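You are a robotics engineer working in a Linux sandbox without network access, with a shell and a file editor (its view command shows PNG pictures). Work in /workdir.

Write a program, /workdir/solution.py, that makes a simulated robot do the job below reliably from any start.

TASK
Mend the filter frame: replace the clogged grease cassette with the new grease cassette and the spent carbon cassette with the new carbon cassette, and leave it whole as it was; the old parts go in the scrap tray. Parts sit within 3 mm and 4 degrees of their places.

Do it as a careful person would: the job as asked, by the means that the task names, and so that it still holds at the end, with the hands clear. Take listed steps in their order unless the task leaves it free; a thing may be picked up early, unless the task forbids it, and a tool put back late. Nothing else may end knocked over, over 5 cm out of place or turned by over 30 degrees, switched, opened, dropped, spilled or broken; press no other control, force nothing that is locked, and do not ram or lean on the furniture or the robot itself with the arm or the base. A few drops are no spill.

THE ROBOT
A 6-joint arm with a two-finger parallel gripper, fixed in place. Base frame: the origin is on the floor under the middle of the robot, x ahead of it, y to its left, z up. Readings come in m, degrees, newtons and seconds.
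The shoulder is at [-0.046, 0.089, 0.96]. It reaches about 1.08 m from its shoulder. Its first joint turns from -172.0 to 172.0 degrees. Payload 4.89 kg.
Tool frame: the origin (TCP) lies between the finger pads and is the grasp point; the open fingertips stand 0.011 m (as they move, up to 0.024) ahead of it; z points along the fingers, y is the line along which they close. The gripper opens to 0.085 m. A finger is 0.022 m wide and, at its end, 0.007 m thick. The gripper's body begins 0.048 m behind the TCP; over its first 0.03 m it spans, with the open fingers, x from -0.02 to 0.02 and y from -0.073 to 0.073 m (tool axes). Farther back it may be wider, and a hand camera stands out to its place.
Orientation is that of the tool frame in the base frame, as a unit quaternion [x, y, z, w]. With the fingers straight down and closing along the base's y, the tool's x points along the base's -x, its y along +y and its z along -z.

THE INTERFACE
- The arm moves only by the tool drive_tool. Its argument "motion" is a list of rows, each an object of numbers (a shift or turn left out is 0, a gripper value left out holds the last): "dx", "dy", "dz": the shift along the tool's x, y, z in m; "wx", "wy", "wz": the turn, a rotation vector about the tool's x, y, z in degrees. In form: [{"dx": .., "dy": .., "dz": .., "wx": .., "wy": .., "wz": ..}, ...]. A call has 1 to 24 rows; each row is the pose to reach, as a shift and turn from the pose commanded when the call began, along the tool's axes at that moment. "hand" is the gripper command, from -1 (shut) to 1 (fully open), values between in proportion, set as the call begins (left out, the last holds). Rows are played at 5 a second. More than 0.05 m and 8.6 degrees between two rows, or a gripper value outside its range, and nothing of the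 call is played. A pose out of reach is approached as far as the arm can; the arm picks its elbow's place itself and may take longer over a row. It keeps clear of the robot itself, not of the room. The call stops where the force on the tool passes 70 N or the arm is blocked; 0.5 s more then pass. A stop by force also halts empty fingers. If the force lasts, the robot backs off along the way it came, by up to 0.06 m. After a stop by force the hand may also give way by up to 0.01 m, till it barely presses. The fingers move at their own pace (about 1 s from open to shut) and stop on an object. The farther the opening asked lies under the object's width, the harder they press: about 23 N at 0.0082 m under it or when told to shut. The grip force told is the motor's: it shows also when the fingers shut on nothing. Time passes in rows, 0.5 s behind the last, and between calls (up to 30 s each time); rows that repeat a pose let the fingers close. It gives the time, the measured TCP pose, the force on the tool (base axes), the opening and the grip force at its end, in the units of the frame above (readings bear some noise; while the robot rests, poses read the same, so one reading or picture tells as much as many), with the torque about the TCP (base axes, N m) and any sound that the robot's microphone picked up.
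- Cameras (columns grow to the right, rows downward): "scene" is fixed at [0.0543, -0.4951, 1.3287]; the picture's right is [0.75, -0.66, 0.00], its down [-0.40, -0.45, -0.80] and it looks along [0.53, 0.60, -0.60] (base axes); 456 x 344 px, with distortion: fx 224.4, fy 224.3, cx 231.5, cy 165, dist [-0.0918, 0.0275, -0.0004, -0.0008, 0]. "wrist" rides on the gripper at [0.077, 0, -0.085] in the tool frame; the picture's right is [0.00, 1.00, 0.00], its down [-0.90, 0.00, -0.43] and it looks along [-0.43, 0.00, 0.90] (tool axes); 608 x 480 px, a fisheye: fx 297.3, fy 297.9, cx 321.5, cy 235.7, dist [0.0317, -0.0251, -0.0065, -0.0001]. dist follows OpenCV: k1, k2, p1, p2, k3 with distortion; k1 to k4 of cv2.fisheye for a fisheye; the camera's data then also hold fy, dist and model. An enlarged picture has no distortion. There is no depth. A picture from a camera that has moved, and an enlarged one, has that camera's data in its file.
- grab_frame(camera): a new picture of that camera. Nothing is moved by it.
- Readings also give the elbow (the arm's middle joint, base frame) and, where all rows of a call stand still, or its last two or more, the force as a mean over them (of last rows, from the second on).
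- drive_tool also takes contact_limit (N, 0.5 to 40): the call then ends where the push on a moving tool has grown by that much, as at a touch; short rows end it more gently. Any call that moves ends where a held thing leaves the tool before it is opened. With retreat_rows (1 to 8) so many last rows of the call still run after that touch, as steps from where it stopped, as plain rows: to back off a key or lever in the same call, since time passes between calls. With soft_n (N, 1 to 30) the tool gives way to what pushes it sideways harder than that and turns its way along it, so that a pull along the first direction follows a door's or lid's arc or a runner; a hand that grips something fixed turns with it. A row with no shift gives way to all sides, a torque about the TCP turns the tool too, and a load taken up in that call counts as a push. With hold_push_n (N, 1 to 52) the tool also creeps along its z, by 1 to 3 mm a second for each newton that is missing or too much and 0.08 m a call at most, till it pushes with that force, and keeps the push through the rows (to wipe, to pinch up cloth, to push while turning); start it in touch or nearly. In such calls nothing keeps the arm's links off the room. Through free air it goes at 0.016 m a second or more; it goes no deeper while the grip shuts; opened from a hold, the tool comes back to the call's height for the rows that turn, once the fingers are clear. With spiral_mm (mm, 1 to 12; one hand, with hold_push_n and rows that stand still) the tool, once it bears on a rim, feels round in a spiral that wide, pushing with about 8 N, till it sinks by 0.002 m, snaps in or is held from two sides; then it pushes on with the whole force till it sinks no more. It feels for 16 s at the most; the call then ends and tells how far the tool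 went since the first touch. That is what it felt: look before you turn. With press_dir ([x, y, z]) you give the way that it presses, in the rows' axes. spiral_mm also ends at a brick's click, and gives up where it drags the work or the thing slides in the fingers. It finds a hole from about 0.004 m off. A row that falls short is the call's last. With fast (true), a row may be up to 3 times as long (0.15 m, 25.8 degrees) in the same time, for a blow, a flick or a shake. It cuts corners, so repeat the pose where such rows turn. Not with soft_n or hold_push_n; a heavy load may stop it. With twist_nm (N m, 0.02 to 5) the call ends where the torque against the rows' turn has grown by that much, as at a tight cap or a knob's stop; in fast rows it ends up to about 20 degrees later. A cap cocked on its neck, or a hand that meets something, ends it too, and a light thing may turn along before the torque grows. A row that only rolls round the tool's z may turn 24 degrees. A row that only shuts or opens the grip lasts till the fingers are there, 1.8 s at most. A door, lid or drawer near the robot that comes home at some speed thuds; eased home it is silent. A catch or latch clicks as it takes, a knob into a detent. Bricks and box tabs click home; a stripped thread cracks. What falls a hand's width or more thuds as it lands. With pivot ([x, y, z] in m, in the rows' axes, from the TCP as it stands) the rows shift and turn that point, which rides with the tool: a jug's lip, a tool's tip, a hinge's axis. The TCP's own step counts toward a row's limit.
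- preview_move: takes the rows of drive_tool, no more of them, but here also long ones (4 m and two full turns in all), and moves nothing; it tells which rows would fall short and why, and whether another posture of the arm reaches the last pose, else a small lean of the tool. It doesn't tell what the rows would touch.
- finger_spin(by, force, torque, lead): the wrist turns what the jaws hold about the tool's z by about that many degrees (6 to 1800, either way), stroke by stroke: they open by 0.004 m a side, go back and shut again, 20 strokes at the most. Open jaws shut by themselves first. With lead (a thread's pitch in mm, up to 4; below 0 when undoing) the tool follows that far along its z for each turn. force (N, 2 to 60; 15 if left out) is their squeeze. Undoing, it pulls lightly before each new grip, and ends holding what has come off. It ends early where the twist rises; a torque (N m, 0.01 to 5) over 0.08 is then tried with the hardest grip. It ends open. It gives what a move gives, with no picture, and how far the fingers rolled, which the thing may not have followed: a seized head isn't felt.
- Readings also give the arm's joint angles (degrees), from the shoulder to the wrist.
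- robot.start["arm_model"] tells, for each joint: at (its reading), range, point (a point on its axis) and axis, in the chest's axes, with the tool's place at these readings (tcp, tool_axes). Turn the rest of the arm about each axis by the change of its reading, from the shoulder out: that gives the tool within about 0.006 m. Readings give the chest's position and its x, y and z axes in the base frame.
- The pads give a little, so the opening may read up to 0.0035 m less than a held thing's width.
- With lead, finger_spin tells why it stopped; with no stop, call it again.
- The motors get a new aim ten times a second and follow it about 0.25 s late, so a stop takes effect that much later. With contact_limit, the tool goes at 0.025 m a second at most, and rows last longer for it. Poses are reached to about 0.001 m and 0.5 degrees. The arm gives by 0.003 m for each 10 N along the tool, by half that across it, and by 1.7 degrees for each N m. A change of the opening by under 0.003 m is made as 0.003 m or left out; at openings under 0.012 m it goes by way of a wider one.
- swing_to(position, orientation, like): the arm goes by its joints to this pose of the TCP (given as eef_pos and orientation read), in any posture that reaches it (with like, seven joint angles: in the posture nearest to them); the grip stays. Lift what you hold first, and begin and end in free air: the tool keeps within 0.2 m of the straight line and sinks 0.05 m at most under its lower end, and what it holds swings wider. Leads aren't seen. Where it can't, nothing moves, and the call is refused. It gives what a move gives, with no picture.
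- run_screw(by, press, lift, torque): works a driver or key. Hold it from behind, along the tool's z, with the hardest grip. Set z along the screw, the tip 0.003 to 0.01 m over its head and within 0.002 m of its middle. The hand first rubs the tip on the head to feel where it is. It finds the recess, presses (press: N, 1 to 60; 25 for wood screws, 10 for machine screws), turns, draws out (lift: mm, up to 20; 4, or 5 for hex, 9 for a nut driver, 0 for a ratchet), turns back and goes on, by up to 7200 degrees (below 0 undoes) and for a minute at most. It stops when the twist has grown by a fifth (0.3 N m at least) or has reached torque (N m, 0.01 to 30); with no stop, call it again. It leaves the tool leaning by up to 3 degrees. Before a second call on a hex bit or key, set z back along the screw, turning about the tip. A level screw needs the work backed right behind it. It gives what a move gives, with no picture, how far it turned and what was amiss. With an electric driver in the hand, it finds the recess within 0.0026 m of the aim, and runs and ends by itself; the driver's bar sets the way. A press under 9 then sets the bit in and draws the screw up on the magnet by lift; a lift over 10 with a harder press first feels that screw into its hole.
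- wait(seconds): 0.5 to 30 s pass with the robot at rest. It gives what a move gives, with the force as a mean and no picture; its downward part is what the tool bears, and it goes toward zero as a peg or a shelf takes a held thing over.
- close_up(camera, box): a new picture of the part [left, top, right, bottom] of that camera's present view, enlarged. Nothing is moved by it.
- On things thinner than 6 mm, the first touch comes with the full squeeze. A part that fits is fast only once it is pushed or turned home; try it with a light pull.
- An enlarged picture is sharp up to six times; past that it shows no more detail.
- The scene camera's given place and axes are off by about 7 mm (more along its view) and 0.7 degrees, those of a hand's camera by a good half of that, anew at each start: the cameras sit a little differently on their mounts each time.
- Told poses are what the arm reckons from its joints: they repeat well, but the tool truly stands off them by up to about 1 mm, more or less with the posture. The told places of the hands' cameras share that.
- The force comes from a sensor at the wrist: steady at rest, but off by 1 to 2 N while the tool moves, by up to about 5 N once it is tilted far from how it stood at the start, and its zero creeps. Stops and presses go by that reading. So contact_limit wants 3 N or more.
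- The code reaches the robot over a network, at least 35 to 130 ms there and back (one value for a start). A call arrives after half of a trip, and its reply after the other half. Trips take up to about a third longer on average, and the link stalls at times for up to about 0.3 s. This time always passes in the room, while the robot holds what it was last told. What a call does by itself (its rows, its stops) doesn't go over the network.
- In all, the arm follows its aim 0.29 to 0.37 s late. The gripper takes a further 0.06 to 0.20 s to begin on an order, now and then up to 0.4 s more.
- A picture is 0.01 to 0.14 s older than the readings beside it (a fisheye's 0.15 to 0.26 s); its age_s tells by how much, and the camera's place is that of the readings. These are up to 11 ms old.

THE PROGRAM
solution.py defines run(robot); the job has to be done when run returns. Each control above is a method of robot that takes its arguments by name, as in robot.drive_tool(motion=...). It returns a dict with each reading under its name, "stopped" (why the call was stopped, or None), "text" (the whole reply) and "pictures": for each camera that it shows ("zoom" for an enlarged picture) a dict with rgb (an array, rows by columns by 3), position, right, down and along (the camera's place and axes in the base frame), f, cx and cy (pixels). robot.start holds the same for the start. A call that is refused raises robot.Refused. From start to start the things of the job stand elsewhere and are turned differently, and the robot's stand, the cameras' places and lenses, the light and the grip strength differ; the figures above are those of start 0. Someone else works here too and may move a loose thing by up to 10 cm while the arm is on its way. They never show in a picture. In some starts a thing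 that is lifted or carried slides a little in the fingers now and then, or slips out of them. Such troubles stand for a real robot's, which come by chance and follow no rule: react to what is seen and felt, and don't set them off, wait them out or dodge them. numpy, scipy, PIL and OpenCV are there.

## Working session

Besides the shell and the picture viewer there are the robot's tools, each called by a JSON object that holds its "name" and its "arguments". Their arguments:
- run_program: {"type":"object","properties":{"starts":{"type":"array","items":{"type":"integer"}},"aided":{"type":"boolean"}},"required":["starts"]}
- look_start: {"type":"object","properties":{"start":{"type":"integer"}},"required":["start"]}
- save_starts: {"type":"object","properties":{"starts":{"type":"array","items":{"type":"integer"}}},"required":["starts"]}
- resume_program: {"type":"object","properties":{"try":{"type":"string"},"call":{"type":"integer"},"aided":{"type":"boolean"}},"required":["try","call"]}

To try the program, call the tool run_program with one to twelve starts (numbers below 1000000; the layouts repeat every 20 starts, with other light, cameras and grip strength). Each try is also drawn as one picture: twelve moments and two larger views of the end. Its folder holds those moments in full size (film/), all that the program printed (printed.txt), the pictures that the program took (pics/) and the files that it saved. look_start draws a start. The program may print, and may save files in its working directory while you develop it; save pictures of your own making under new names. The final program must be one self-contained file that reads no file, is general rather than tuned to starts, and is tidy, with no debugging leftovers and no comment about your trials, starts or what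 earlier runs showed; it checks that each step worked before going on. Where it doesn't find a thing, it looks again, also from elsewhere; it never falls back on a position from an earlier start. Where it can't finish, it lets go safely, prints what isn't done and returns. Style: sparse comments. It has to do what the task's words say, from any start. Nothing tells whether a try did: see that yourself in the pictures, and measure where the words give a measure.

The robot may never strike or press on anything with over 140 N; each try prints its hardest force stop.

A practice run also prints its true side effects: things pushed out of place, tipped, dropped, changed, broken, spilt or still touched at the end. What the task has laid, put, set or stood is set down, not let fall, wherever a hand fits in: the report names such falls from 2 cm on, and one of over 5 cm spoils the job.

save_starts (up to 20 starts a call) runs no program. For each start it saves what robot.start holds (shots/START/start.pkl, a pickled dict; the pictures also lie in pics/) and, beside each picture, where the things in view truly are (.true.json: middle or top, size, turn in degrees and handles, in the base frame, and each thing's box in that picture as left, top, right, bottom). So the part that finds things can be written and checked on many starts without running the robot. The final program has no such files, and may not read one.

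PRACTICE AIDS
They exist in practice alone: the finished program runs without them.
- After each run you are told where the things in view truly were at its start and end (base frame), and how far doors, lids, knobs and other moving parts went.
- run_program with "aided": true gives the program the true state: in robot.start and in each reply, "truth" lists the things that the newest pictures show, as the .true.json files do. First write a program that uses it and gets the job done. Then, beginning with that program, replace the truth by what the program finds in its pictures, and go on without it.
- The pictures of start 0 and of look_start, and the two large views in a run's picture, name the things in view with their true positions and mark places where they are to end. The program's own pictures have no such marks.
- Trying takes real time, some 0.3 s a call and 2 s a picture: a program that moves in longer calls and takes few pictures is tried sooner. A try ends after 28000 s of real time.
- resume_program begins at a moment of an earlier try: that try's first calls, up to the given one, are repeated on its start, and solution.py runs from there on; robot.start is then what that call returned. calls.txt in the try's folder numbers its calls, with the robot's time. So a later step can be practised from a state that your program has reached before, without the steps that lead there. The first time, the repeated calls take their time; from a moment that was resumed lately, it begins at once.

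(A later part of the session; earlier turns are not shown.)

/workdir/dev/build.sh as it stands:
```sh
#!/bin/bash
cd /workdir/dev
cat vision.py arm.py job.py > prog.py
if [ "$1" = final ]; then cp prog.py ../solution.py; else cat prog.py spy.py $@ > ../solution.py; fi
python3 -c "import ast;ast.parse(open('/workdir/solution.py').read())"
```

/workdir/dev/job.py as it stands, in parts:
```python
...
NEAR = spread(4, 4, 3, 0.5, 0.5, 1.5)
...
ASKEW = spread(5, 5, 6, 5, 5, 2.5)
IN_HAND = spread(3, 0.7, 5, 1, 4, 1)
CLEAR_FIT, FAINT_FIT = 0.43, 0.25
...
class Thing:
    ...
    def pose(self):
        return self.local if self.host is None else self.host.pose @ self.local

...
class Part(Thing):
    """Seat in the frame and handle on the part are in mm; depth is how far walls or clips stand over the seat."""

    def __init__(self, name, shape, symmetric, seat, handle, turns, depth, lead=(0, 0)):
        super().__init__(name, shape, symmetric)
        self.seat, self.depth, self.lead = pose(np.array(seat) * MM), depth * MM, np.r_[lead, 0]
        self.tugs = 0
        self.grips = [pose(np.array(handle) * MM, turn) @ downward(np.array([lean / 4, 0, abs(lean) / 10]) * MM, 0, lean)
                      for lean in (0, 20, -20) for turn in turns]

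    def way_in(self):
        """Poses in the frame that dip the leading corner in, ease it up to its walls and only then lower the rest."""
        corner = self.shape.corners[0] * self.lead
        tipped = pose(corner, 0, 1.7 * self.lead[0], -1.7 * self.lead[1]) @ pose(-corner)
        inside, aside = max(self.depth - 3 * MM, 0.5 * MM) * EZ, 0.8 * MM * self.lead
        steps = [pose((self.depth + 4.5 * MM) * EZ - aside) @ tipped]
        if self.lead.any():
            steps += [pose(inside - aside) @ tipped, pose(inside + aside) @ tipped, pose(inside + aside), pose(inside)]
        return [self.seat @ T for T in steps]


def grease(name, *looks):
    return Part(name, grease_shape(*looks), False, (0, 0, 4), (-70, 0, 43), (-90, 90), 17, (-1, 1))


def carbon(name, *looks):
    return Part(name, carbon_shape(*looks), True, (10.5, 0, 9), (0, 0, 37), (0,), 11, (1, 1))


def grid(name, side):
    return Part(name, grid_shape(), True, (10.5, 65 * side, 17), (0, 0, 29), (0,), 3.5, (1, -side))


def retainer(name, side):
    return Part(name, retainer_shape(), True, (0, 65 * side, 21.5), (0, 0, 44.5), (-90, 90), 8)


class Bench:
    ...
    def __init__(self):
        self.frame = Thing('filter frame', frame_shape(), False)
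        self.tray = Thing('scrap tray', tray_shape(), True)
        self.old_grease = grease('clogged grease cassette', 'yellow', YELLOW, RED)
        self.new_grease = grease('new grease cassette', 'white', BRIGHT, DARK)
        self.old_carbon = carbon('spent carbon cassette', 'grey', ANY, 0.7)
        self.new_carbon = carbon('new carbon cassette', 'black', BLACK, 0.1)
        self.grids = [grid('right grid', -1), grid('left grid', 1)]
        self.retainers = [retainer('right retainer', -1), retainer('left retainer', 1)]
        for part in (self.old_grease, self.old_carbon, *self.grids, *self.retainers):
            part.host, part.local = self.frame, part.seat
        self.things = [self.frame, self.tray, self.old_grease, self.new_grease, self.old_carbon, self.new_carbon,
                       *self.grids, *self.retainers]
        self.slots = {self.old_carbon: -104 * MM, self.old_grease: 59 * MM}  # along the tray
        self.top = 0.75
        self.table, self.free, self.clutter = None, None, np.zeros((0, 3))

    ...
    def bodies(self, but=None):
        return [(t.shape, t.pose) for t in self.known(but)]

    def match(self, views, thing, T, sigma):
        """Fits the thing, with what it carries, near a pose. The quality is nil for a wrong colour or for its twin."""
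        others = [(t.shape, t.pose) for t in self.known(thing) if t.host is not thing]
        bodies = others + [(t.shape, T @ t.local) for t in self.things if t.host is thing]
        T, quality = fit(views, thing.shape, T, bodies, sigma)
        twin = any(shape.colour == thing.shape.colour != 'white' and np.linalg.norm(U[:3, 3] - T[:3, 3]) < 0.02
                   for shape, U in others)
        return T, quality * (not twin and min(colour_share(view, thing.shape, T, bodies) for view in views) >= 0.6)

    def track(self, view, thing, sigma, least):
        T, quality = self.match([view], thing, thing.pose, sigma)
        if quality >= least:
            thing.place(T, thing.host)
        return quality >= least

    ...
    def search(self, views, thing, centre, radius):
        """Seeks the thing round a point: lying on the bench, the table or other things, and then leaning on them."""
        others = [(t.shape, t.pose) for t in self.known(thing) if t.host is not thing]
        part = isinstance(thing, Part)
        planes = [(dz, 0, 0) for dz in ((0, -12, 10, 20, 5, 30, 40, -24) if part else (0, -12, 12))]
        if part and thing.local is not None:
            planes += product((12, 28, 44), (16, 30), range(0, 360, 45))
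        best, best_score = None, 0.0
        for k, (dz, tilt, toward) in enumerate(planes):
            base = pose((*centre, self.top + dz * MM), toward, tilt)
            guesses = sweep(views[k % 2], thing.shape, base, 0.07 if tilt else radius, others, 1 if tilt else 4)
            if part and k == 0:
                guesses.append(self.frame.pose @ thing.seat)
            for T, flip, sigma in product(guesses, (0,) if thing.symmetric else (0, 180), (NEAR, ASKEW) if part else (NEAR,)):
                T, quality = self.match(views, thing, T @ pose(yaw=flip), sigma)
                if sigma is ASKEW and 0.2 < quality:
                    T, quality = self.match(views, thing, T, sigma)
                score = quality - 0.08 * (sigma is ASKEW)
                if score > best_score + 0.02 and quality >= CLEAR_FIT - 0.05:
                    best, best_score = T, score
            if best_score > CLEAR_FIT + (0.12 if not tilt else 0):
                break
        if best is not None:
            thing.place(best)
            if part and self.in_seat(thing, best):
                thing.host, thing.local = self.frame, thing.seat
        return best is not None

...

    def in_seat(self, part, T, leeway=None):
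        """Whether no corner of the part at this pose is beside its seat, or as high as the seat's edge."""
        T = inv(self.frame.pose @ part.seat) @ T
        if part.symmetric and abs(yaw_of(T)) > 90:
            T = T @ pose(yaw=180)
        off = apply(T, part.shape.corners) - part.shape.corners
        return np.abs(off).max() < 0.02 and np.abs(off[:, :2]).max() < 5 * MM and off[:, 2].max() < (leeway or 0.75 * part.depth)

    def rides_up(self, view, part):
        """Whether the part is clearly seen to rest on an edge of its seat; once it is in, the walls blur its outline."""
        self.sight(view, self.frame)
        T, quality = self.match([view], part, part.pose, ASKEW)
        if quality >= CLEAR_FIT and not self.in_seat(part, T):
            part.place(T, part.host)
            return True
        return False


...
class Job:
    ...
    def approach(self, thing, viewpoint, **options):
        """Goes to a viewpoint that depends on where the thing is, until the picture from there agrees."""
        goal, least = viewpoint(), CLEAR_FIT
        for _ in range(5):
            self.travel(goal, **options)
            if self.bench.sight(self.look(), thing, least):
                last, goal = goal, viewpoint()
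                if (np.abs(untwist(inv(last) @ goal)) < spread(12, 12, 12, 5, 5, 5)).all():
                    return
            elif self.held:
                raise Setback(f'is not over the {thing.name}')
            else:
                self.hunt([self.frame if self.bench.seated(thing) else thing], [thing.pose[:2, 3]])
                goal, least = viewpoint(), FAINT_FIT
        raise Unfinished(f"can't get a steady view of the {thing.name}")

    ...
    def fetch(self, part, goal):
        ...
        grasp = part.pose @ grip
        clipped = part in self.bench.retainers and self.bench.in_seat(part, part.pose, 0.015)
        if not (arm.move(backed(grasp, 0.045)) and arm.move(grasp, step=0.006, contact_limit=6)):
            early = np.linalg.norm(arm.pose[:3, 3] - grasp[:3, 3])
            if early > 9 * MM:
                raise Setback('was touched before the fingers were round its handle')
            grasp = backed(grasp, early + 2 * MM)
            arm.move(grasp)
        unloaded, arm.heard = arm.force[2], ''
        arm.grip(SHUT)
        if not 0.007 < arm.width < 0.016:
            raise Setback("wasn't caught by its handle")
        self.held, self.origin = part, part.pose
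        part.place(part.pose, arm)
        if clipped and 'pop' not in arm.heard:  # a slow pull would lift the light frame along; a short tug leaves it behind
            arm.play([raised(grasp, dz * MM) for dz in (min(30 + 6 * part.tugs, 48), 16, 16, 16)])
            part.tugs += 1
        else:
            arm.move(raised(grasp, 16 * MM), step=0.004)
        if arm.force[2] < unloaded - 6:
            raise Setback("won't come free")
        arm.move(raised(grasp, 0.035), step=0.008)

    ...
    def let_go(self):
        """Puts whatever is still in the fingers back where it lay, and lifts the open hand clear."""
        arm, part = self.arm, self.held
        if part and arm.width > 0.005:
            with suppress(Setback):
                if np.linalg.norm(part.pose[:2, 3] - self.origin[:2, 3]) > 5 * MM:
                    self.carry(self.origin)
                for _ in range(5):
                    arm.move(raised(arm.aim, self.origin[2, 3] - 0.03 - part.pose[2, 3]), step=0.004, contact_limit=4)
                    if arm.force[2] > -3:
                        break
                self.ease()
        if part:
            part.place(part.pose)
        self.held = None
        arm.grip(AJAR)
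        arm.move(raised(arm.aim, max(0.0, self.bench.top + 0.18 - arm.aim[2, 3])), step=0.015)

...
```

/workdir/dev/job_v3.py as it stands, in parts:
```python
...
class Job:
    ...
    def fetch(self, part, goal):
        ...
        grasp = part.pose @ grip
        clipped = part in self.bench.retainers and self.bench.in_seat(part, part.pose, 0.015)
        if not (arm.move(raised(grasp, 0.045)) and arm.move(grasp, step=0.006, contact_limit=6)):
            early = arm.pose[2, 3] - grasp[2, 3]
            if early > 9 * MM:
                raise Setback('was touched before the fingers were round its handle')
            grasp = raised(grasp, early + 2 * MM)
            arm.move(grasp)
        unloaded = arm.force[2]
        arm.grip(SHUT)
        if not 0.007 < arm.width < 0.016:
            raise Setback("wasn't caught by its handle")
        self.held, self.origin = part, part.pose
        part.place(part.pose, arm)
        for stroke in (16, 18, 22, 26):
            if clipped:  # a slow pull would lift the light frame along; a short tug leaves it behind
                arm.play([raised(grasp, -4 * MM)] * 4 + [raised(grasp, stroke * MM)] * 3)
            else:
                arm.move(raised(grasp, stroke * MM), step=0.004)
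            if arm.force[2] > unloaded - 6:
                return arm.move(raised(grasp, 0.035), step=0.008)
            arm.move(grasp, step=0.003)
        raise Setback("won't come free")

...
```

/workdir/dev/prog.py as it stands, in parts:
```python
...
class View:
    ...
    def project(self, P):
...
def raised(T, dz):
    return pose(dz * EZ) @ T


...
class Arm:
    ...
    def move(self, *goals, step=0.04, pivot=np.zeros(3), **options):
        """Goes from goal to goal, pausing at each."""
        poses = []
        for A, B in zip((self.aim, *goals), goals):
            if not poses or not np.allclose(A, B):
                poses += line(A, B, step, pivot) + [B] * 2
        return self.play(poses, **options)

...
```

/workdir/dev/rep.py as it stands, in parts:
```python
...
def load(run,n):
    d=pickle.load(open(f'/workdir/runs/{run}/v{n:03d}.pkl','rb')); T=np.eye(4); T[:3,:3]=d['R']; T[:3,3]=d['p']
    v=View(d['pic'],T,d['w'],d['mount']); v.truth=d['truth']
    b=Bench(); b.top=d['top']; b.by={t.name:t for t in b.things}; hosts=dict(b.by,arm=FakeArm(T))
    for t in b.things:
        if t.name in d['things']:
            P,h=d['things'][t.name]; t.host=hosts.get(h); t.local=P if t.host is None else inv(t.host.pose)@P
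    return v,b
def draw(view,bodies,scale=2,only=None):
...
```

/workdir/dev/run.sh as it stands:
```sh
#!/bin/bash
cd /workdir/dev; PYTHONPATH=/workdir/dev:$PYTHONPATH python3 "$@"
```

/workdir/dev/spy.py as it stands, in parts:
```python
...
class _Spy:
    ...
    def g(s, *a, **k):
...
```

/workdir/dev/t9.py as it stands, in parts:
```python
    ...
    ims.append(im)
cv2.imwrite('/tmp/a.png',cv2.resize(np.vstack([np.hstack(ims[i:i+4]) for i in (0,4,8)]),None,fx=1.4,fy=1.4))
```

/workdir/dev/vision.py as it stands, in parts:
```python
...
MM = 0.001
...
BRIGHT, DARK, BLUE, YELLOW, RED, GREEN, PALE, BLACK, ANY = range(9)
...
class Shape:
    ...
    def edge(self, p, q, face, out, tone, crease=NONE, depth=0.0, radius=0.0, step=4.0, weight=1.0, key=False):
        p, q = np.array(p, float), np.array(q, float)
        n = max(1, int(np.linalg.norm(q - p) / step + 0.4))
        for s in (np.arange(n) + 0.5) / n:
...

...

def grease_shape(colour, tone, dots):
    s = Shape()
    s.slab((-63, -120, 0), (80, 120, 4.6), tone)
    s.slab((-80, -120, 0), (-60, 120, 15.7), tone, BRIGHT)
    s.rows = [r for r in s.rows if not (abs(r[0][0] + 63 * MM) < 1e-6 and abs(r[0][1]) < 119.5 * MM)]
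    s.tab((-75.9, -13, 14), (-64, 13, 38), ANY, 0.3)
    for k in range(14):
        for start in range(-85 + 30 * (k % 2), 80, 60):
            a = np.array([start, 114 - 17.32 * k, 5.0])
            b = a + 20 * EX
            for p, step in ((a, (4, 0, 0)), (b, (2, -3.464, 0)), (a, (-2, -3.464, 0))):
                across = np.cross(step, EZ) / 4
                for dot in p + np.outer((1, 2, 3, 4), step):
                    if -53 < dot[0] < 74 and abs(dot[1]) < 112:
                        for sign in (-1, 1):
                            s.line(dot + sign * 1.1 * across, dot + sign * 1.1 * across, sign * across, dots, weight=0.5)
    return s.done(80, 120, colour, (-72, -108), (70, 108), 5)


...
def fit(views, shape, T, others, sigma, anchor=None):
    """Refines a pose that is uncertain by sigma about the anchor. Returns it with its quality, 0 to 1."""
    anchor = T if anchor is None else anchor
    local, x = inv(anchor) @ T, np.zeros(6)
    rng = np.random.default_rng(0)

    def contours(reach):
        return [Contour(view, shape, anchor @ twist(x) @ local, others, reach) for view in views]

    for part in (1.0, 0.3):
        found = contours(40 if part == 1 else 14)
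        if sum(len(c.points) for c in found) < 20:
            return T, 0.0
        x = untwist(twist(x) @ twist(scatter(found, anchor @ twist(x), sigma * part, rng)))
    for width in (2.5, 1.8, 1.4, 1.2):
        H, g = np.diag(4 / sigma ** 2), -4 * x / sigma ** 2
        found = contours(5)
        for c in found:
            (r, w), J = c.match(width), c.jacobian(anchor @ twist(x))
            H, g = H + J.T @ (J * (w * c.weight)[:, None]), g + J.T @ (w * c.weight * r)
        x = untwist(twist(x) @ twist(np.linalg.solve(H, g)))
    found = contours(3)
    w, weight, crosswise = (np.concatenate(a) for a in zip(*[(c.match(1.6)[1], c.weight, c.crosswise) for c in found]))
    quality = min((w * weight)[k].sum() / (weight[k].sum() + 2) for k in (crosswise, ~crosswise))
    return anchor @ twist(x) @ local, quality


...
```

```bash
cd /workdir/dev; python3 - <<'EOF'
def sub(fn, a, b):
    s=open(fn).read(); assert s.count(a)==1,(fn,a,s.count(a)); open(fn,'w').write(s.replace(a,b))
sub('vision.py','def grease_shape(colour, tone, dots):','def grease_shape(colour, tone, dots, detail):')
sub('vision.py','sign * across, dots, weight=0.5)','sign * across, dots, weight=detail)')
sub('job.py',"'yellow', YELLOW, RED)","'yellow', YELLOW, RED, 0.1)")
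sub('job.py',"'white', BRIGHT, DARK)","'white', BRIGHT, DARK, 0.5)")
sub('vision.py','''    anchor = T if anchor is None else anchor
''','''    held, anchor = anchor is not None, T if anchor is None else anchor
''')
sub('vision.py','''for k in (crosswise, ~crosswise))''','''for k in ([slice(None)] if held else [crosswise, ~crosswise]))''')
sub('job.py','''        twin = any(shape.colour == thing.shape.colour != 'white' and np.linalg.norm(U[:3, 3] - T[:3, 3]) < 0.02
                   for shape, U in others)
''','''        twin = any((shape.corners == thing.shape.corners).all() and np.linalg.norm(U[:3, 3] - T[:3, 3]) < 0.02
                   for shape, U in others)
''')
sub('job.py','''        if part and thing.local is not None:
            planes''','''        mislaid = part and thing.local is not None
        if mislaid and radius < 0.3:
            planes''')
sub('job.py','''            if part and k == 0:
                guesses.append(self.frame.pose @ thing.seat)
            for T, flip, sigma in product(guesses, (0,) if thing.symmetric else (0, 180), (NEAR, ASKEW) if part else (NEAR,)):
''','''            if mislaid and k == 0:
                guesses.append(self.frame.pose @ thing.seat)
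            sigmas = [NEAR] * (not tilt) + [ASKEW] * mislaid
            for T, flip, sigma in product(guesses, (0,) if thing.symmetric else (0, 180), sigmas):
''')
sub('job.py','''    """Seat in the frame and handle on the part are in mm; depth is how far walls or clips stand over the seat."""

    def __init__(self, name, shape, symmetric, seat, handle, turns, depth, lead=(0, 0)):
        super().__init__(name, shape, symmetric)
        self.seat, self.depth, self.lead = pose(np.array(seat) * MM), depth * MM, np.r_[lead, 0]
''','''    """Seat in the frame and handle on the part are in mm. Depth is how far walls or clips stand over the seat,
    leeway how high a seated part may seem to lie, and lead the corner that goes in first."""

    def __init__(self, name, shape, symmetric, seat, handle, turns, depth, leeway, lead=(0, 0)):
        super().__init__(name, shape, symmetric)
        self.seat, self.depth, self.leeway, self.lead = pose(np.array(seat) * MM), depth * MM, leeway * MM, np.r_[lead, 0]
''')
sub('job.py','17, (-1, 1))','17, 13, (-1, 1))')
sub('job.py','(0,), 11, (1, 1))','(0,), 11, 12, (1, 1))')
sub('job.py','(0,), 3.5, (1, -side))','(0,), 3.5, 2.6, (1, -side))')
sub('job.py','(-90, 90), 8)','(-90, 90), 8, 6)')
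sub('job.py','if part and self.in_seat(thing, best):','if part and self.in_seat(thing, best, thing.leeway):')
sub('job.py','''    def in_seat(self, part, T, leeway=None):
        """Whether no corner of the part at this pose is beside its seat, or as high as the seat's edge."""''','''    def in_seat(self, part, T, leeway):
        """Whether no corner of the part at this pose is beside its seat, or higher over it than the leeway."""''')
sub('job.py','< (leeway or 0.75 * part.depth)','< leeway')
sub('job.py','''        if quality >= CLEAR_FIT and not self.in_seat(part, T):''','''        if quality >= CLEAR_FIT and not self.in_seat(part, T, part.leeway + 3 * MM * (part.host is self.frame)):''')
sub('job.py',"        unloaded, arm.heard = arm.force[2], ''\n","        unloaded = arm.force[2]\n")
sub('job.py',"if clipped and 'pop' not in arm.heard:  #","if clipped:  #")
sub('job.py','''        if arm.force[2] < unloaded - 6:
''','''        if arm.force[2] < unloaded - 5:
            arm.move(raised(grasp, -2 * MM), step=0.003)
''')
sub('job.py','''                for _ in range(5):
                    arm.move(raised(arm.aim, self.origin[2, 3] - 0.03 - part.pose[2, 3]), step=0.004, contact_limit=4)
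                    if arm.force[2] > -3:
                        break
''','''                arm.move(raised(arm.aim, self.origin[2, 3] - 0.03 - part.pose[2, 3]), step=0.004, contact_limit=4)
''')
EOF
./build.sh; cat > /tmp/a.py <<'EOF'
from rep import *
import re,glob
for run in sorted(x.split('/')[-1] for x in glob.glob('/workdir/runs/024*')+glob.glob('/workdir/runs/022*')):
    L=open(f'/workdir/runs/{run}/log.txt').read().split('\n'); n=None; out=[]
    for l in L:
        m=re.search(r'picture v(\d+)',l)
        if m: n=int(m[1])
        m=re.search(r'(track_held|track|search) (clogged grease cassette|\w+ retainer) \w+ \[(.*?)\]',l)
        if m and ('clog' in m[2] or m[1]=='track_held'):
            v,b=load(run,n); g=b.by[m[2]]; x=[float(a.lstrip('ypr')) for a in m[3].split()]
            T=pose(np.array(x[:3])*MM,*x[3:])
            if m[1]=='track_held': U,q=fit([v],g.shape,T,b.bodies(g),IN_HAND,v.tool)
            else: U,q=b.match([v],g,T,NEAR)
            out.append('%s%.2f'%('r' if 'ret' in m[2] else m[1][-1],q))
    print(run,*out)
EOF
./run.sh /tmp/a.py
```

```text
022_start10 r0.59 r0.58 h0.50 k0.66 d0.63 h0.56 k0.62 d0.69 k0.64 r0.66 r0.61
022_start2 r0.58 r0.62
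022_start4 r0.61 r0.58 r0.56 r0.60 d0.63 k0.60
022_start6 r0.55 r0.57 h0.57 k0.59 h0.55 k0.60 d0.70 k0.60 r0.62 r0.64
024_start20 r0.61 r0.63 d0.62 k0.54 h0.48 h0.52 h0.40
024_start21 r0.56 r0.55 d0.54 k0.47 h0.44 h0.49 h0.33
024_start23 r0.58 r0.65 d0.67 k0.61 r0.63 r0.63 k0.61
024_start24 r0.59 r0.56 d0.62 k0.52 h0.54 k0.53 r0.59 r0.56 k0.52 h0.55 k0.53
024_start27 r0.63 r0.62 d0.62 k0.55 h0.55 k0.55 r0.61 r0.60 k0.57
024_start29 r0.62 r0.52 d0.59 k0.47 h0.47 h0.47 h0.35
024_start31 r0.54 r0.49 d0.54 k0.51 h0.53 k0.51 r0.61 r0.60 k0.52 h0.53 k0.51
024_start32 r0.62 r0.67 d0.61 k0.58 r0.58 r0.62 k0.60
```

```bash
cd /workdir/dev; grep -B2 "track clogged" ../runs/024_start29/log.txt | grep picture; cat > /tmp/a.py <<'EOF'
from rep import *
import re
L=open('/workdir/runs/024_start29/log.txt').read()
n=int(re.findall(r'picture v(\d+)',L[:L.index('track clogged')])[-1])
v,b=load('024_start29',n); g=b.old_grease; b.track(v,b.tray,NEAR,0.3); b.track(v,g,NEAR,0.3)
im=draw(v,b.bodies(),3,g.shape); uv,_=v.project(g.pose[:3,3]); u,w=(uv*3).astype(int)
raw=cv2.resize(np.asarray(v.pic['rgb'])[:,:,::-1],None,fx=3,fy=3,interpolation=cv2.INTER_CUBIC)
cv2.imwrite('/tmp/a.png',np.hstack([x[w-260:w+200,u-340:u+340] for x in (im,raw)]))
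EOF
./run.sh /tmp/a.py
```

```text
  #162 picture v031 [587.5 484.3 1033.1 y-179.77 p-0.23 r-179.66]
```

View /tmp/a.png

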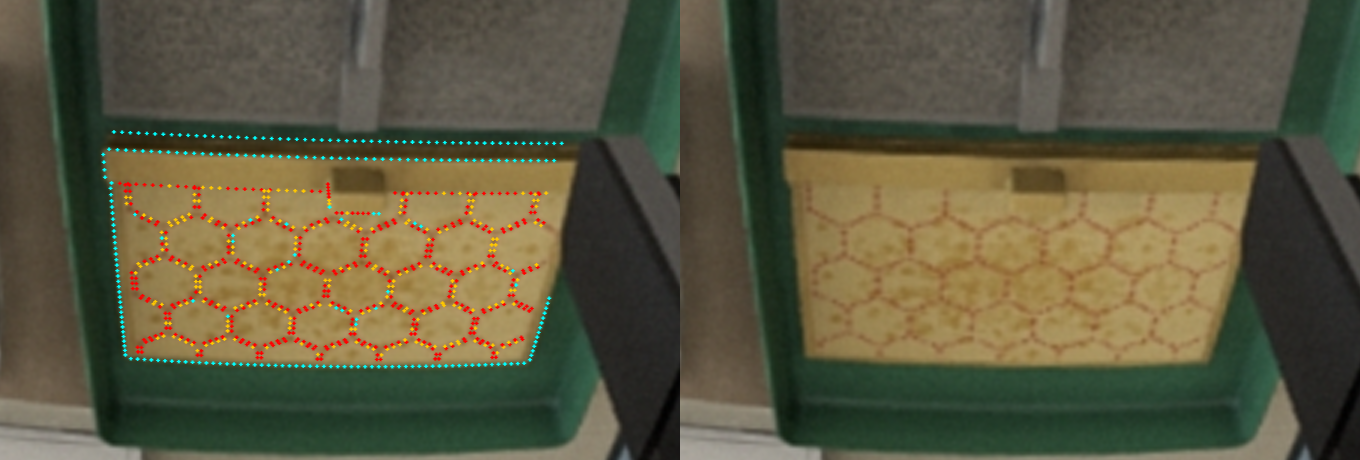

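```bash
cd /workdir/dev; sed -i "s/'yellow', YELLOW, RED, 0.1)/'yellow', YELLOW, RED, 0.03)/" job.py; ./build.sh
```

```text
(no output)
```

{"name": "run_program", "arguments": {"starts": [40,41,49,33,34,35,36,38,39,22], "aided": true}}

```text
start 40: the program ran to its end; ended at 615 s after 349 calls; force stops 0; side effects: none; picture: runs/025_start40/film.png
truly, at the start (base frame, m): filter frame middle [0.802, 0.231, 0.792], turned -86.0 degrees; new grease cassette middle [0.61, -0.049, 0.771], turned -92.0 degrees; new carbon cassette middle [0.793, -0.056, 0.767], turned -92.0 degrees; backing grid middle [0.792, 0.296, 0.779], turned -86.0 degrees; backing grid middle [0.801, 0.166, 0.779], turned -86.0 degrees; wire retainer middle [0.782, 0.295, 0.795], turned -86.0 degrees; wire retainer middle [0.791, 0.165, 0.795], turned -86.0 degrees; clogged grease cassette middle [0.786, 0.23, 0.775], turned -86.0 degrees; spent carbon cassette middle [0.796, 0.231, 0.776], turned -86.0 degrees; scrap top [0.739, 0.556, 0.756], turned -92.0 degrees
truly, at the end (base frame, m): filter frame middle [0.802, 0.231, 0.792], turned -86.0 degrees; new grease cassette middle [0.787, 0.231, 0.775], turned -86.0 degrees; new carbon cassette middle [0.797, 0.23, 0.776], turned -86.0 degrees; backing grid middle [0.793, 0.295, 0.779], turned -86.0 degrees; backing grid middle [0.802, 0.166, 0.779], turned -86.0 degrees; wire retainer middle [0.782, 0.295, 0.795], turned -86.0 degrees; wire retainer middle [0.791, 0.165, 0.795], turned -86.0 degrees; clogged grease cassette middle [0.799, 0.545, 0.775], turned -92.0 degrees; spent carbon cassette middle [0.636, 0.552, 0.771], turned -92.0 degrees; scrap top [0.739, 0.556, 0.756], turned -92.0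 degrees; scrap tray middle [0.739, 0.556, 0.772], turned -92.0 degrees; brown work board middle [0.727, 0.251, 0.746], turned -92.0 degrees
the left retainer slipped out of the fingers
the right grid slipped out of the fingers
The filter frame is mended.

start 41: the program ran to its end; ended at 511 s after 307 calls; force stops 0; side effects: none; picture: runs/025_start41/film.png
truly, at the start (base frame, m): filter frame middle [0.689, 0.312, 0.792], turned -94.0 degrees; new grease cassette middle [0.59, 0.021, 0.771], turned -90.0 degrees; new carbon cassette middle [0.773, 0.022, 0.767], turned -90.0 degrees; backing grid middle [0.688, 0.377, 0.779], turned -94.0 degrees; backing grid middle [0.678, 0.247, 0.779], turned -94.0 degrees; wire retainer middle [0.678, 0.378, 0.795], turned -94.0 degrees; wire retainer middle [0.668, 0.248, 0.795], turned -94.0 degrees; clogged grease cassette middle [0.673, 0.313, 0.775], turned -94.0 degrees; spent carbon cassette middle [0.683, 0.312, 0.776], turned -94.0 degrees; scrap top [0.692, 0.631, 0.756], turned -90.0 degrees
truly, at the end (base frame, m): filter frame middle [0.689, 0.312, 0.792], turned -94.0 degrees; new grease cassette middle [0.674, 0.313, 0.775], turned -94.0 degrees; new carbon cassette middle [0.684, 0.312, 0.776], turned -94.0 degrees; backing grid middle [0.689, 0.376, 0.779], turned -94.0 degrees; backing grid middle [0.68, 0.248, 0.779], turned -94.0 degrees; wire retainer middle [0.678, 0.378, 0.795], turned -94.0 degrees; wire retainer middle [0.669, 0.248, 0.795], turned -95.0 degrees; clogged grease cassette middle [0.754, 0.623, 0.775], turned -90.0 degrees; spent carbon cassette middle [0.591, 0.622, 0.771], turned -90.0 degrees; scrap top [0.692, 0.631, 0.756], turned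 -90.0 degrees; scrap tray middle [0.692, 0.631, 0.772], turned -90.0 degrees; brown work board middle [0.694, 0.326, 0.746], turned -90.0 degrees
The filter frame is mended.

start 49: the program ran to its end; ended at 679 s after 354 calls; force stops 0; side effects: none; picture: runs/025_start49/film.png
truly, at the start (base frame, m): filter frame middle [0.82, 0.2, 0.792], turned -97.0 degrees; new grease cassette middle [0.66, -0.074, 0.771], turned -92.0 degrees; new carbon cassette middle [0.913, -0.133, 0.767], turned -84.0 degrees; backing grid middle [0.822, 0.265, 0.779], turned -97.0 degrees; backing grid middle [0.806, 0.136, 0.779], turned -97.0 degrees; wire retainer middle [0.812, 0.266, 0.795], turned -97.0 degrees; wire retainer middle [0.796, 0.137, 0.795], turned -97.0 degrees; clogged grease cassette middle [0.804, 0.202, 0.775], turned -97.0 degrees; spent carbon cassette middle [0.814, 0.2, 0.776], turned -97.0 degrees; scrap top [0.784, 0.532, 0.756], turned -92.0 degrees
truly, at the end (base frame, m): filter frame middle [0.82, 0.2, 0.792], turned -97.0 degrees; new grease cassette middle [0.804, 0.201, 0.775], turned -97.0 degrees; new carbon cassette middle [0.815, 0.2, 0.776], turned -97.0 degrees; backing grid middle [0.823, 0.264, 0.779], turned -97.0 degrees; backing grid middle [0.806, 0.135, 0.779], turned -97.0 degrees; wire retainer middle [0.812, 0.266, 0.795], turned -97.0 degrees; wire retainer middle [0.796, 0.137, 0.795], turned -97.0 degrees; clogged grease cassette middle [0.845, 0.522, 0.775], turned -92.0 degrees; spent carbon cassette middle [0.682, 0.528, 0.771], turned -92.0 degrees; scrap top [0.784, 0.532, 0.756], turned -92.0 degrees; scrap tray middle [0.784, 0.532, 0.772], turned -92.0 degrees; brown work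 board middle [0.774, 0.227, 0.746], turned -92.0 degrees
the right grid slipped out of the fingers
the right grid wasn't caught by its handle
The filter frame is mended.

start 33: the program ran to its end; ended at 617 s after 330 calls; force stops 0; side effects: none; picture: runs/025_start33/film.png
truly, at the start (base frame, m): filter frame middle [0.749, 0.198, 0.792], turned -93.0 degrees; new grease cassette middle [0.627, -0.083, 0.771], turned -89.0 degrees; new carbon cassette middle [0.81, -0.081, 0.767], turned -89.0 degrees; backing grid middle [0.747, 0.264, 0.779], turned -93.0 degrees; backing grid middle [0.74, 0.134, 0.779], turned -93.0 degrees; wire retainer middle [0.737, 0.264, 0.795], turned -93.0 degrees; wire retainer middle [0.73, 0.134, 0.795], turned -93.0 degrees; clogged grease cassette middle [0.734, 0.199, 0.775], turned -93.0 degrees; spent carbon cassette middle [0.744, 0.199, 0.776], turned -93.0 degrees; scrap top [0.723, 0.528, 0.756], turned -89.0 degrees; brown work board middle [0.728, 0.223, 0.746], turned -89.0 degrees
truly, at the end (base frame, m): filter frame middle [0.749, 0.199, 0.792], turned -93.0 degrees; new grease cassette middle [0.733, 0.2, 0.775], turned -93.0 degrees; new carbon cassette middle [0.744, 0.199, 0.776], turned -93.0 degrees; backing grid middle [0.747, 0.264, 0.779], turned -93.0 degrees; backing grid middle [0.74, 0.134, 0.779], turned -93.0 degrees; wire retainer middle [0.736, 0.264, 0.795], turned -93.0 degrees; wire retainer middle [0.729, 0.135, 0.795], turned -93.0 degrees; clogged grease cassette middle [0.784, 0.521, 0.775], turned -89.0 degrees; spent carbon cassette middle [0.621, 0.519, 0.771], turned -89.0 degrees; scrap top [0.723, 0.528, 0.756], turned -89.0 degrees; scrap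 tray middle [0.723, 0.528, 0.772], turned -89.0 degrees; brown work board middle [0.728, 0.223, 0.746], turned -89.0 degrees
the new grease cassette was touched before the fingers were round its handle
The filter frame is mended.

start 34: the program ran to its end; ended at 535 s after 304 calls; force stops 0; side effects: none; picture: runs/025_start34/film.png
truly, at the start (base frame, m): filter frame middle [0.639, 0.291, 0.792], turned -101.0 degrees; new grease cassette middle [0.526, -0.007, 0.771], turned -90.0 degrees; new carbon cassette middle [0.709, -0.006, 0.767], turned -90.0 degrees; backing grid middle [0.646, 0.356, 0.779], turned -101.0 degrees; backing grid middle [0.622, 0.229, 0.779], turned -101.0 degrees; wire retainer middle [0.636, 0.358, 0.795], turned -101.0 degrees; wire retainer middle [0.612, 0.23, 0.795], turned -101.0 degrees; clogged grease cassette middle [0.624, 0.294, 0.775], turned -101.0 degrees; spent carbon cassette middle [0.634, 0.292, 0.776], turned -101.0 degrees; scrap top [0.626, 0.604, 0.756], turned -90.0 degrees; brown work board middle [0.629, 0.299, 0.746], turned -90.0 degrees; leaflet middle [0.959, 0.322, 0.873], turned -92.0 degrees
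truly, at the end (base frame, m): filter frame middle [0.639, 0.291, 0.792], turned -101.0 degrees; new grease cassette middle [0.624, 0.294, 0.775], turned -101.0 degrees; new carbon cassette middle [0.634, 0.292, 0.776], turned -101.0 degrees; backing grid middle [0.646, 0.356, 0.779], turned -101.0 degrees; backing grid middle [0.622, 0.228, 0.779], turned -101.0 degrees; wire retainer middle [0.636, 0.358, 0.795], turned -101.0 degrees; wire retainer middle [0.611, 0.231, 0.795], turned -101.0 degrees; clogged grease cassette middle [0.688, 0.595, 0.775], turned -90.0 degrees; spent carbon cassette middle [0.524, 0.595, 0.771], turned -90.0 degrees; scrap top [0.626, 0.604, 0.756], turned -90.0 degrees; scrap tray middle [0.626, 0.604, 0.772], turned -90.0 degrees; brown work board middle [0.629, 0.299, 0.746], turned -90.0 degrees
The filter frame is mended.

start 35: the program ran to its end; ended at 630 s after 329 calls; force stops 0; side effects: none; picture: runs/025_start35/film.png
truly, at the start (base frame, m): filter frame middle [0.751, 0.183, 0.792], turned -86.0 degrees; new grease cassette middle [0.637, -0.113, 0.771], turned -89.0 degrees; new carbon cassette middle [0.82, -0.109, 0.767], turned -89.0 degrees; backing grid middle [0.741, 0.248, 0.779], turned -86.0 degrees; backing grid middle [0.75, 0.118, 0.779], turned -86.0 degrees; wire retainer middle [0.731, 0.247, 0.795], turned -86.0 degrees; wire retainer middle [0.74, 0.117, 0.795], turned -86.0 degrees; clogged grease cassette middle [0.736, 0.182, 0.775], turned -86.0 degrees; spent carbon cassette middle [0.746, 0.183, 0.776], turned -86.0 degrees; scrap top [0.727, 0.499, 0.756], turned -89.0 degrees; brown work board middle [0.734, 0.194, 0.746], turned -89.0 degrees
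truly, at the end (base frame, m): filter frame middle [0.751, 0.183, 0.792], turned -86.0 degrees; new grease cassette middle [0.735, 0.183, 0.775], turned -86.0 degrees; new carbon cassette middle [0.747, 0.183, 0.776], turned -86.0 degrees; backing grid middle [0.741, 0.248, 0.779], turned -86.0 degrees; backing grid middle [0.751, 0.118, 0.779], turned -86.0 degrees; wire retainer middle [0.731, 0.247, 0.795], turned -86.0 degrees; wire retainer middle [0.74, 0.117, 0.795], turned -86.0 degrees; clogged grease cassette middle [0.788, 0.492, 0.775], turned -89.0 degrees; spent carbon cassette middle [0.624, 0.489, 0.771], turned -88.0 degrees; scrap top [0.727, 0.499, 0.756], turned -89.0 degrees; scrap tray middle [0.727, 0.499, 0.772], turned -89.0 degrees; brown work board middle [0.734, 0.194, 0.746], turned -89.0 degrees
the right retainer wasn't caught by its handle
The filter frame is mended.

start 36: the program ran to its end; ended at 297 s after 166 calls; force stops 0; side effects: none; picture: runs/025_start36/film.png
truly, at the start (base frame, m): filter frame middle [0.612, 0.36, 0.792], turned -96.0 degrees; new grease cassette middle [0.535, 0.077, 0.771], turned -89.0 degrees; new carbon cassette middle [0.718, 0.079, 0.767], turned -89.0 degrees; backing grid middle [0.612, 0.425, 0.779], turned -96.0 degrees; backing grid middle [0.599, 0.296, 0.779], turned -96.0 degrees; wire retainer middle [0.602, 0.426, 0.795], turned -96.0 degrees; wire retainer middle [0.59, 0.297, 0.795], turned -96.0 degrees; clogged grease cassette middle [0.596, 0.362, 0.775], turned -96.0 degrees; spent carbon cassette middle [0.606, 0.361, 0.776], turned -96.0 degrees; scrap top [0.631, 0.688, 0.756], turned -89.0 degrees; brown work board middle [0.636, 0.383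, 0.746], turned -89.0 degrees
truly, at the end (base frame, m): filter frame middle [0.618, 0.353, 0.792], turned -96.0 degrees; new grease cassette middle [0.535, 0.077, 0.771], turned -89.0 degrees; new carbon cassette middle [0.718, 0.079, 0.767], turned -89.0 degrees; backing grid middle [0.619, 0.419, 0.779], turned -96.0 degrees; backing grid middle [0.605, 0.29, 0.779], turned -96.0 degrees; wire retainer middle [0.609, 0.42, 0.795], turned -96.0 degrees; wire retainer middle [0.595, 0.29, 0.795], turned -96.0 degrees; clogged grease cassette middle [0.602, 0.355, 0.775], turned -96.0 degrees; spent carbon cassette middle [0.612, 0.354, 0.776], turned -96.0 degrees; scrap top [0.631, 0.688, 0.756], turned -89.0 degrees; brown work board middle [0.636, 0.383, 0.746], turned -89.0 degrees; scrap tray middle [0.631, 0.688, 0.772], turned -89.0 degrees
the right retainer won't come free
the right retainer won't come free
the right retainer won't come free
the right retainer won't come free
the right retainer won't come free
the right retainer won't come free
the right retainer won't come free
the right retainer won't come free
Stopped: the right retainer won't come free. Not done: take off the right retainer, take off the left retainer, take off the right grid, take off the left grid, scrap the spent carbon cassette, scrap the clogged grease cassette, lay in the new grease cassette, lay in the new carbon cassette, lay in the left grid, lay in the right grid, clip in the left retainer, clip in the right retainer, check the right retainer, check the left retainer, check the spent carbon cassette, check the clogged grease cassette

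start 38: the program ran to its end; ended at 762 s after 370 calls; force stops 0; side effects: none; picture: runs/025_start38/film.png
truly, at the start (base frame, m): filter frame middle [0.687, 0.281, 0.792], turned -97.0 degrees; new grease cassette middle [0.618, -0.025, 0.771], turned -89.0 degrees; new carbon cassette middle [0.825, -0.066, 0.767], turned 116.0 degrees; backing grid middle [0.689, 0.346, 0.779], turned -97.0 degrees; backing grid middle [0.673, 0.217, 0.779], turned -97.0 degrees; wire retainer middle [0.68, 0.347, 0.795], turned -97.0 degrees; wire retainer middle [0.663, 0.218, 0.795], turned -97.0 degrees; clogged grease cassette middle [0.671, 0.283, 0.775], turned -97.0 degrees; spent carbon cassette middle [0.681, 0.282, 0.776], turned -97.0 degrees; scrap top [0.709, 0.587, 0.756], turned -89.0 degrees
truly, at the end (base frame, m): filter frame middle [0.687, 0.281, 0.792], turned -97.0 degrees; new grease cassette middle [0.672, 0.283, 0.775], turned -97.0 degrees; new carbon cassette middle [0.682, 0.282, 0.776], turned 83.0 degrees; backing grid middle [0.689, 0.347, 0.779], turned -97.0 degrees; backing grid middle [0.674, 0.216, 0.779], turned -97.0 degrees; wire retainer middle [0.679, 0.347, 0.795], turned -97.0 degrees; wire retainer middle [0.663, 0.218, 0.795], turned -97.0 degrees; clogged grease cassette middle [0.771, 0.581, 0.775], turned -89.0 degrees; spent carbon cassette middle [0.608, 0.579, 0.771], turned -89.0 degrees; scrap top [0.709, 0.587, 0.756], turned -89.0 degrees; scrap tray middle [0.709, 0.587, 0.772], turned -89.0 degrees; brown work board middle [0.716, 0.282, 0.746], turned -89.0 degrees
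the spent carbon cassette slipped out of the fingers
the new grease cassette wasn't caught by its handle
The filter frame is mended.

start 39: the program ran to its end; ended at 554 s after 328 calls; force stops 0; side effects: none; picture: runs/025_start39/film.png
truly, at the start (base frame, m): filter frame middle [0.615, 0.213, 0.792], turned -88.0 degrees; new grease cassette middle [0.504, -0.088, 0.771], turned -92.0 degrees; new carbon cassette middle [0.712, -0.103, 0.767], turned -70.0 degrees; backing grid middle [0.606, 0.278, 0.779], turned -88.0 degrees; backing grid middle [0.611, 0.148, 0.779], turned -88.0 degrees; wire retainer middle [0.596, 0.278, 0.795], turned -88.0 degrees; wire retainer middle [0.601, 0.148, 0.795], turned -88.0 degrees; clogged grease cassette middle [0.599, 0.213, 0.775], turned -88.0 degrees; spent carbon cassette middle [0.609, 0.213, 0.776], turned -88.0 degrees; scrap top [0.626, 0.519, 0.756], turned -92.0 degrees
truly, at the end (base frame, m): filter frame middle [0.614, 0.214, 0.792], turned -88.0 degrees; new grease cassette middle [0.599, 0.213, 0.775], turned -88.0 degrees; new carbon cassette middle [0.609, 0.213, 0.776], turned -88.0 degrees; backing grid middle [0.607, 0.279, 0.779], turned -88.0 degrees; backing grid middle [0.611, 0.148, 0.779], turned -88.0 degrees; wire retainer middle [0.596, 0.278, 0.795], turned -88.0 degrees; wire retainer middle [0.601, 0.148, 0.795], turned -88.0 degrees; clogged grease cassette middle [0.686, 0.509, 0.775], turned -91.0 degrees; spent carbon cassette middle [0.523, 0.514, 0.771], turned -91.0 degrees; scrap top [0.626, 0.519, 0.756], turned -92.0 degrees; scrap tray middle [0.626, 0.519, 0.772], turned -92.0 degrees; brown work board middle [0.618, 0.214,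 0.746], turned -92.0 degrees
the left grid wasn't caught by its handle
The filter frame is mended.

start 22: the program ran to its end; ended at 539 s after 304 calls; force stops 0; side effects: none; picture: runs/025_start22/film.png
truly, at the start (base frame, m): filter frame middle [0.597, 0.259, 0.792], turned -95.0 degrees; new grease cassette middle [0.455, -0.033, 0.771], turned -91.0 degrees; new carbon cassette middle [0.693, -0.032, 0.767], turned -79.0 degrees; backing grid middle [0.597, 0.324, 0.779], turned -95.0 degrees; backing grid middle [0.586, 0.195, 0.779], turned -95.0 degrees; wire retainer middle [0.587, 0.325, 0.795], turned -95.0 degrees; wire retainer middle [0.576, 0.196, 0.795], turned -95.0 degrees; clogged grease cassette middle [0.581, 0.26, 0.775], turned -95.0 degrees; spent carbon cassette middle [0.591, 0.259, 0.776], turned -95.0 degrees; scrap top [0.575, 0.574, 0.756], turned -91.0 degrees; brown work board middle [0.567, 0.27, 0.746], turned -91.0 degrees; scrap tray middle [0.575, 0.574, 0.772], turned -91.0 degrees
truly, at the end (base frame, m): filter frame middle [0.597, 0.259, 0.792], turned -95.0 degrees; new grease cassette middle [0.582, 0.261, 0.775], turned -95.0 degrees; new carbon cassette middle [0.593, 0.259, 0.776], turned -95.0 degrees; backing grid middle [0.598, 0.324, 0.779], turned -95.0 degrees; backing grid middle [0.587, 0.195, 0.779], turned -95.0 degrees; wire retainer middle [0.587, 0.325, 0.795], turned -95.0 degrees; wire retainer middle [0.576, 0.196, 0.795], turned -95.0 degrees; clogged grease cassette middle [0.635, 0.565, 0.775], turned -91.0 degrees; spent carbon cassette middle [0.472, 0.569, 0.771], turned -91.0 degrees; scrap top [0.575, 0.574, 0.756], turned -91.0 degrees; scrap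 tray middle [0.575, 0.574, 0.772], turned -91.0 degrees; brown work board middle [0.567, 0.27, 0.746], turned -91.0 degrees
The filter frame is mended.
```

```bash
cd /workdir/runs; python3 ../dev/summ.py 025 | cut -c1-330; grep -A2 "hand': -1.0" 025_start36/log.txt | grep drive | cut -c1-150
```

```text
025_start22 END real 615 s cpu 23 s Fmax 3 fifr=0.71 H:re=0.51 H:gr=0.59 sctr=0.67 H:spca=0.61 spca=0.50 H:clgr=0.60 clgr=0.52 negr=0.78 H:negr=0.76 neca=0.64 H:neca=0.57 gr=0.62 re=0.60
    I9; I10; I11; I12; I13; I14
025_start33 END real 762 s cpu 58 s Fmax 22 fifr=0.69 H:re=0.51 H:gr=0.57 sctr=0.65 H:spca=0.58 spca=0.56 H:clgr=0.60 clgr=0.55 negr=0.75 H:negr=0.70 neca=0.62 H:neca=0.53 gr=0.68 re=0.65
    9:L248 Setback was touched before the fingers were round its handle; I9; I10; I11; I12; I13; I14
025_start34 END real 612 s cpu 24 s Fmax 3 fifr=0.71 H:re=0.58 H:gr=0.64 sctr=0.65 H:spca=0.69 spca=0.60 H:clgr=0.64 clgr=0.56 negr=0.82 H:negr=0.77 neca=0.68 H:neca=0.75 gr=0.67 re=0.67
    I9; I10; I11; I12; I13; I14
025_start35 END real 809 s cpu 86 s Fmax 22 fifr=0.70 H:re=0.52 H:gr=0.59 sctr=0.64 H:spca=0.52 spca=0.48 H:clgr=0.59 clgr=0.56 negr=0.68 H:negr=0.66 neca=0.60 H:neca=0.53 gr=0.65 re=0.62
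    I9; I10; I11; I12; I13; 14:L435 Setback wasn't caught by its handle; I14
025_start36 END real 318 s cpu 26 s Fmax 8 fifr=0.70
    3:L82 Setback won't come free; 3:L113 Setback won't come free; 3:L145 Setback won't come free; 3:L177 Setback won't come free; 3:L209 Setback won't come free; 3:L241 Setback won't come free; 3:L273 Setback won't come free; 3:L305 Setback won't come free
025_start38 END real 1112 s cpu 258 s Fmax 3 fifr=0.72 H:re=0.61 H:gr=0.71 sctr=0.71 spca=0.59 H:spca=0.68 H:clgr=0.71 clgr=0.71 negr=0.79 H:negr=0.75 neca=0.80 H:neca=0.77 gr=0.72 re=0.65
    1:L54 NOTFOUND new grease; 1:L65 NOTFOUND new grease; 1:L77 NOTFOUND new grease; 7:L204 Setback slipped out of the fingers; 9:L306 lost track new grease 0.13; 9:L313 NOTFOUND new grease; 9:L333 Setback wasn't caught by its handle; I9; I10; I11; I12; I13; I14
025_start39 END real 689 s cpu 49 s Fmax 23 fifr=0.69 H:re=0.54 H:gr=0.55 sctr=0.64 H:spca=0.66 spca=0.52 H:clgr=0.57 clgr=0.54 negr=0.75 H:negr=0.72 neca=0.63 H:neca=0.56 gr=0.66 re=0.64
    I9; I10; 11:L327 Setback wasn't caught by its handle; I11; I12; I13; I14
025_start40 END real 735 s cpu 53 s Fmax 3 fifr=0.68 H:re=0.53 re=0.63 H:gr=0.63 sctr=0.65 H:spca=0.55 spca=0.58 H:clgr=0.68 clgr=0.61 negr=0.80 H:negr=0.79 neca=0.69 H:neca=0.60 gr=0.60
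    4:L105 thud; 4:L106 Setback slipped out of the fingers; I9; I10; I11; I12; 12:L412 Setback slipped out of the fingers; I12; I13; I14
025_start41 END real 595 s cpu 23 s Fmax 23 fifr=0.73 H:re=0.58 H:gr=0.61 sctr=0.68 H:spca=0.64 spca=0.60 H:clgr=0.65 clgr=0.58 negr=0.80 H:negr=0.73 neca=0.65 H:neca=0.58 gr=0.66 re=0.65
    I9; I10; I11; I12; I13; I14
025_start49 END real 862 s cpu 108 s Fmax 23 fifr=0.62 H:re=0.44 gr=0.56 H:gr=0.55 sctr=0.57 H:spca=0.53 spca=0.50 H:clgr=0.59 clgr=0.53 negr=0.70 H:negr=0.68 neca=0.67 H:neca=0.56 re=0.54
    5:L143 Setback slipped out of the fingers; I9; I10; I11; 12:L411 Setback wasn't caught by its handle; I12; I13; I14
    #29 drive 1 {'hand': -1.0} t 60.3 [0.59, 0.2968, 0.8191] F [0.2, 0.3, -0.6] T [-0.03, 0.02, 0.01] w 0.012 29.3 pop 
    #30 drive 4  t 61.8 [0.5901, 0.2959, 0.8361] F [-0.4, -1.9, -6.6] T [0.08, 0.05, 0.08] w 0.012 28.8 snap 
    #31 drive 9  t 64.4 [0.59, 0.2964, 0.8207] F [-3.2, -1.2, -0.6] T [0.13, 0.06, 0.04] w 0.012 29.4  
    #47 drive 1 {'hand': -1.0} t 91.7 [0.5901, 0.2961, 0.8189] F [-2.9, 1.6, -0.2] T [-0.05, 0.0, -0.01] w 0.0116 29.0  
    #48 drive 4  t 93.2 [0.5911, 0.2954, 0.8358] F [0.0, -2.0, -6.6] T [0.18, 0.08, 0.02] w 0.012 28.8  
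    #49 drive 9  t 95.8 [0.5914, 0.2953, 0.8206] F [0.3, -3.8, 0.2] T [0.19, 0.11, 0.04] w 0.012 28.8  
    #65 drive 1 {'hand': -1.0} t 122.3 [0.5913, 0.2945, 0.8195] F [-0.5, -0.6, -0.1] T [0.08, 0.05, 0.02] w 0.0116 28.8  
    #66 drive 4  t 123.8 [0.592, 0.2943, 0.8364] F [-0.3, -1.9, -6.7] T [0.17, 0.06, 0.02] w 0.012 28.8  
    #67 drive 9  t 126.4 [0.5919, 0.2947, 0.8215] F [-2.3, -1.5, 0.7] T [0.07, 0.0, -0.03] w 0.012 28.9  
    #83 drive 1 {'hand': -1.0} t 153.0 [0.592, 0.2946, 0.8187] F [-1.8, 0.8, -0.5] T [-0.02, 0.07, 0.02] w 0.0116 28.7  
    #84 drive 4  t 154.6 [0.593, 0.2937, 0.8363] F [0.0, -2.2, -7.2] T [0.19, 0.05, -0.01] w 0.012 29.0  
    #85 drive 9  t 157.2 [0.5926, 0.2938, 0.8211] F [-1.0, -0.6, 1.8] T [0.14, -0.04, -0.01] w 0.012 28.9  
    #101 drive 1 {'hand': -1.0} t 183.4 [0.5928, 0.2935, 0.8188] F [-2.4, 0.5, -0.4] T [-0.06, 0.07, 0.01] w 0.0116 28.6  
    #102 drive 4  t 185.0 [0.5931, 0.2932, 0.836] F [0.5, -1.7, -7.1] T [0.12, 0.07, -0.03] w 0.012 28.6  
    #103 drive 9  t 187.6 [0.5936, 0.2931, 0.8211] F [-0.3, -0.5, 1.9] T [0.13, 0.05, -0.02] w 0.012 28.7  
    #119 drive 1 {'hand': -1.0} t 214.1 [0.5936, 0.2928, 0.8187] F [-2.4, 0.1, -0.4] T [-0.03, 0.06, 0.01] w 0.012 29.1  
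    #120 drive 4  t 215.7 [0.594, 0.2921, 0.836] F [0.0, -2.0, -7.0] T [0.17, 0.01, -0.04] w 0.012 28.5  
    #121 drive 9  t 218.2 [0.5945, 0.2917, 0.8211] F [-2.1, -2.1, 0.8] T [0.21, 0.01, -0.01] w 0.012 28.9  
    #137 drive 1 {'hand': -1.0} t 244.2 [0.5944, 0.292, 0.819] F [-2.7, 1.1, -0.3] T [-0.14, 0.01, 0.0] w 0.012 28.6  
    #138 drive 4  t 245.8 [0.5949, 0.2914, 0.8365] F [-0.5, -1.5, -6.8] T [0.23, 0.06, 0.01] w 0.012 29.0  
    #139 drive 9  t 248.3 [0.5949, 0.2915, 0.8214] F [-1.5, -0.9, 1.4] T [0.1, 0.08, -0.03] w 0.012 28.3  
    #155 drive 1 {'hand': -1.0} t 274.7 [0.5947, 0.2907, 0.8192] F [-0.3, 0.7, 0.0] T [-0.08, 0.12, 0.01] w 0.0116 29.2  
    #156 drive 4  t 276.3 [0.5951, 0.291, 0.8352] F [0.4, -2.1, -7.0] T [0.18, 0.1, 0.0] w 0.012 28.6  
    #157 drive 9  t 278.9 [0.5953, 0.2907, 0.8216] F [0.4, -2.9, 2.1] T [0.12, 0.2, -0.01] w 0.012 29.5  
```

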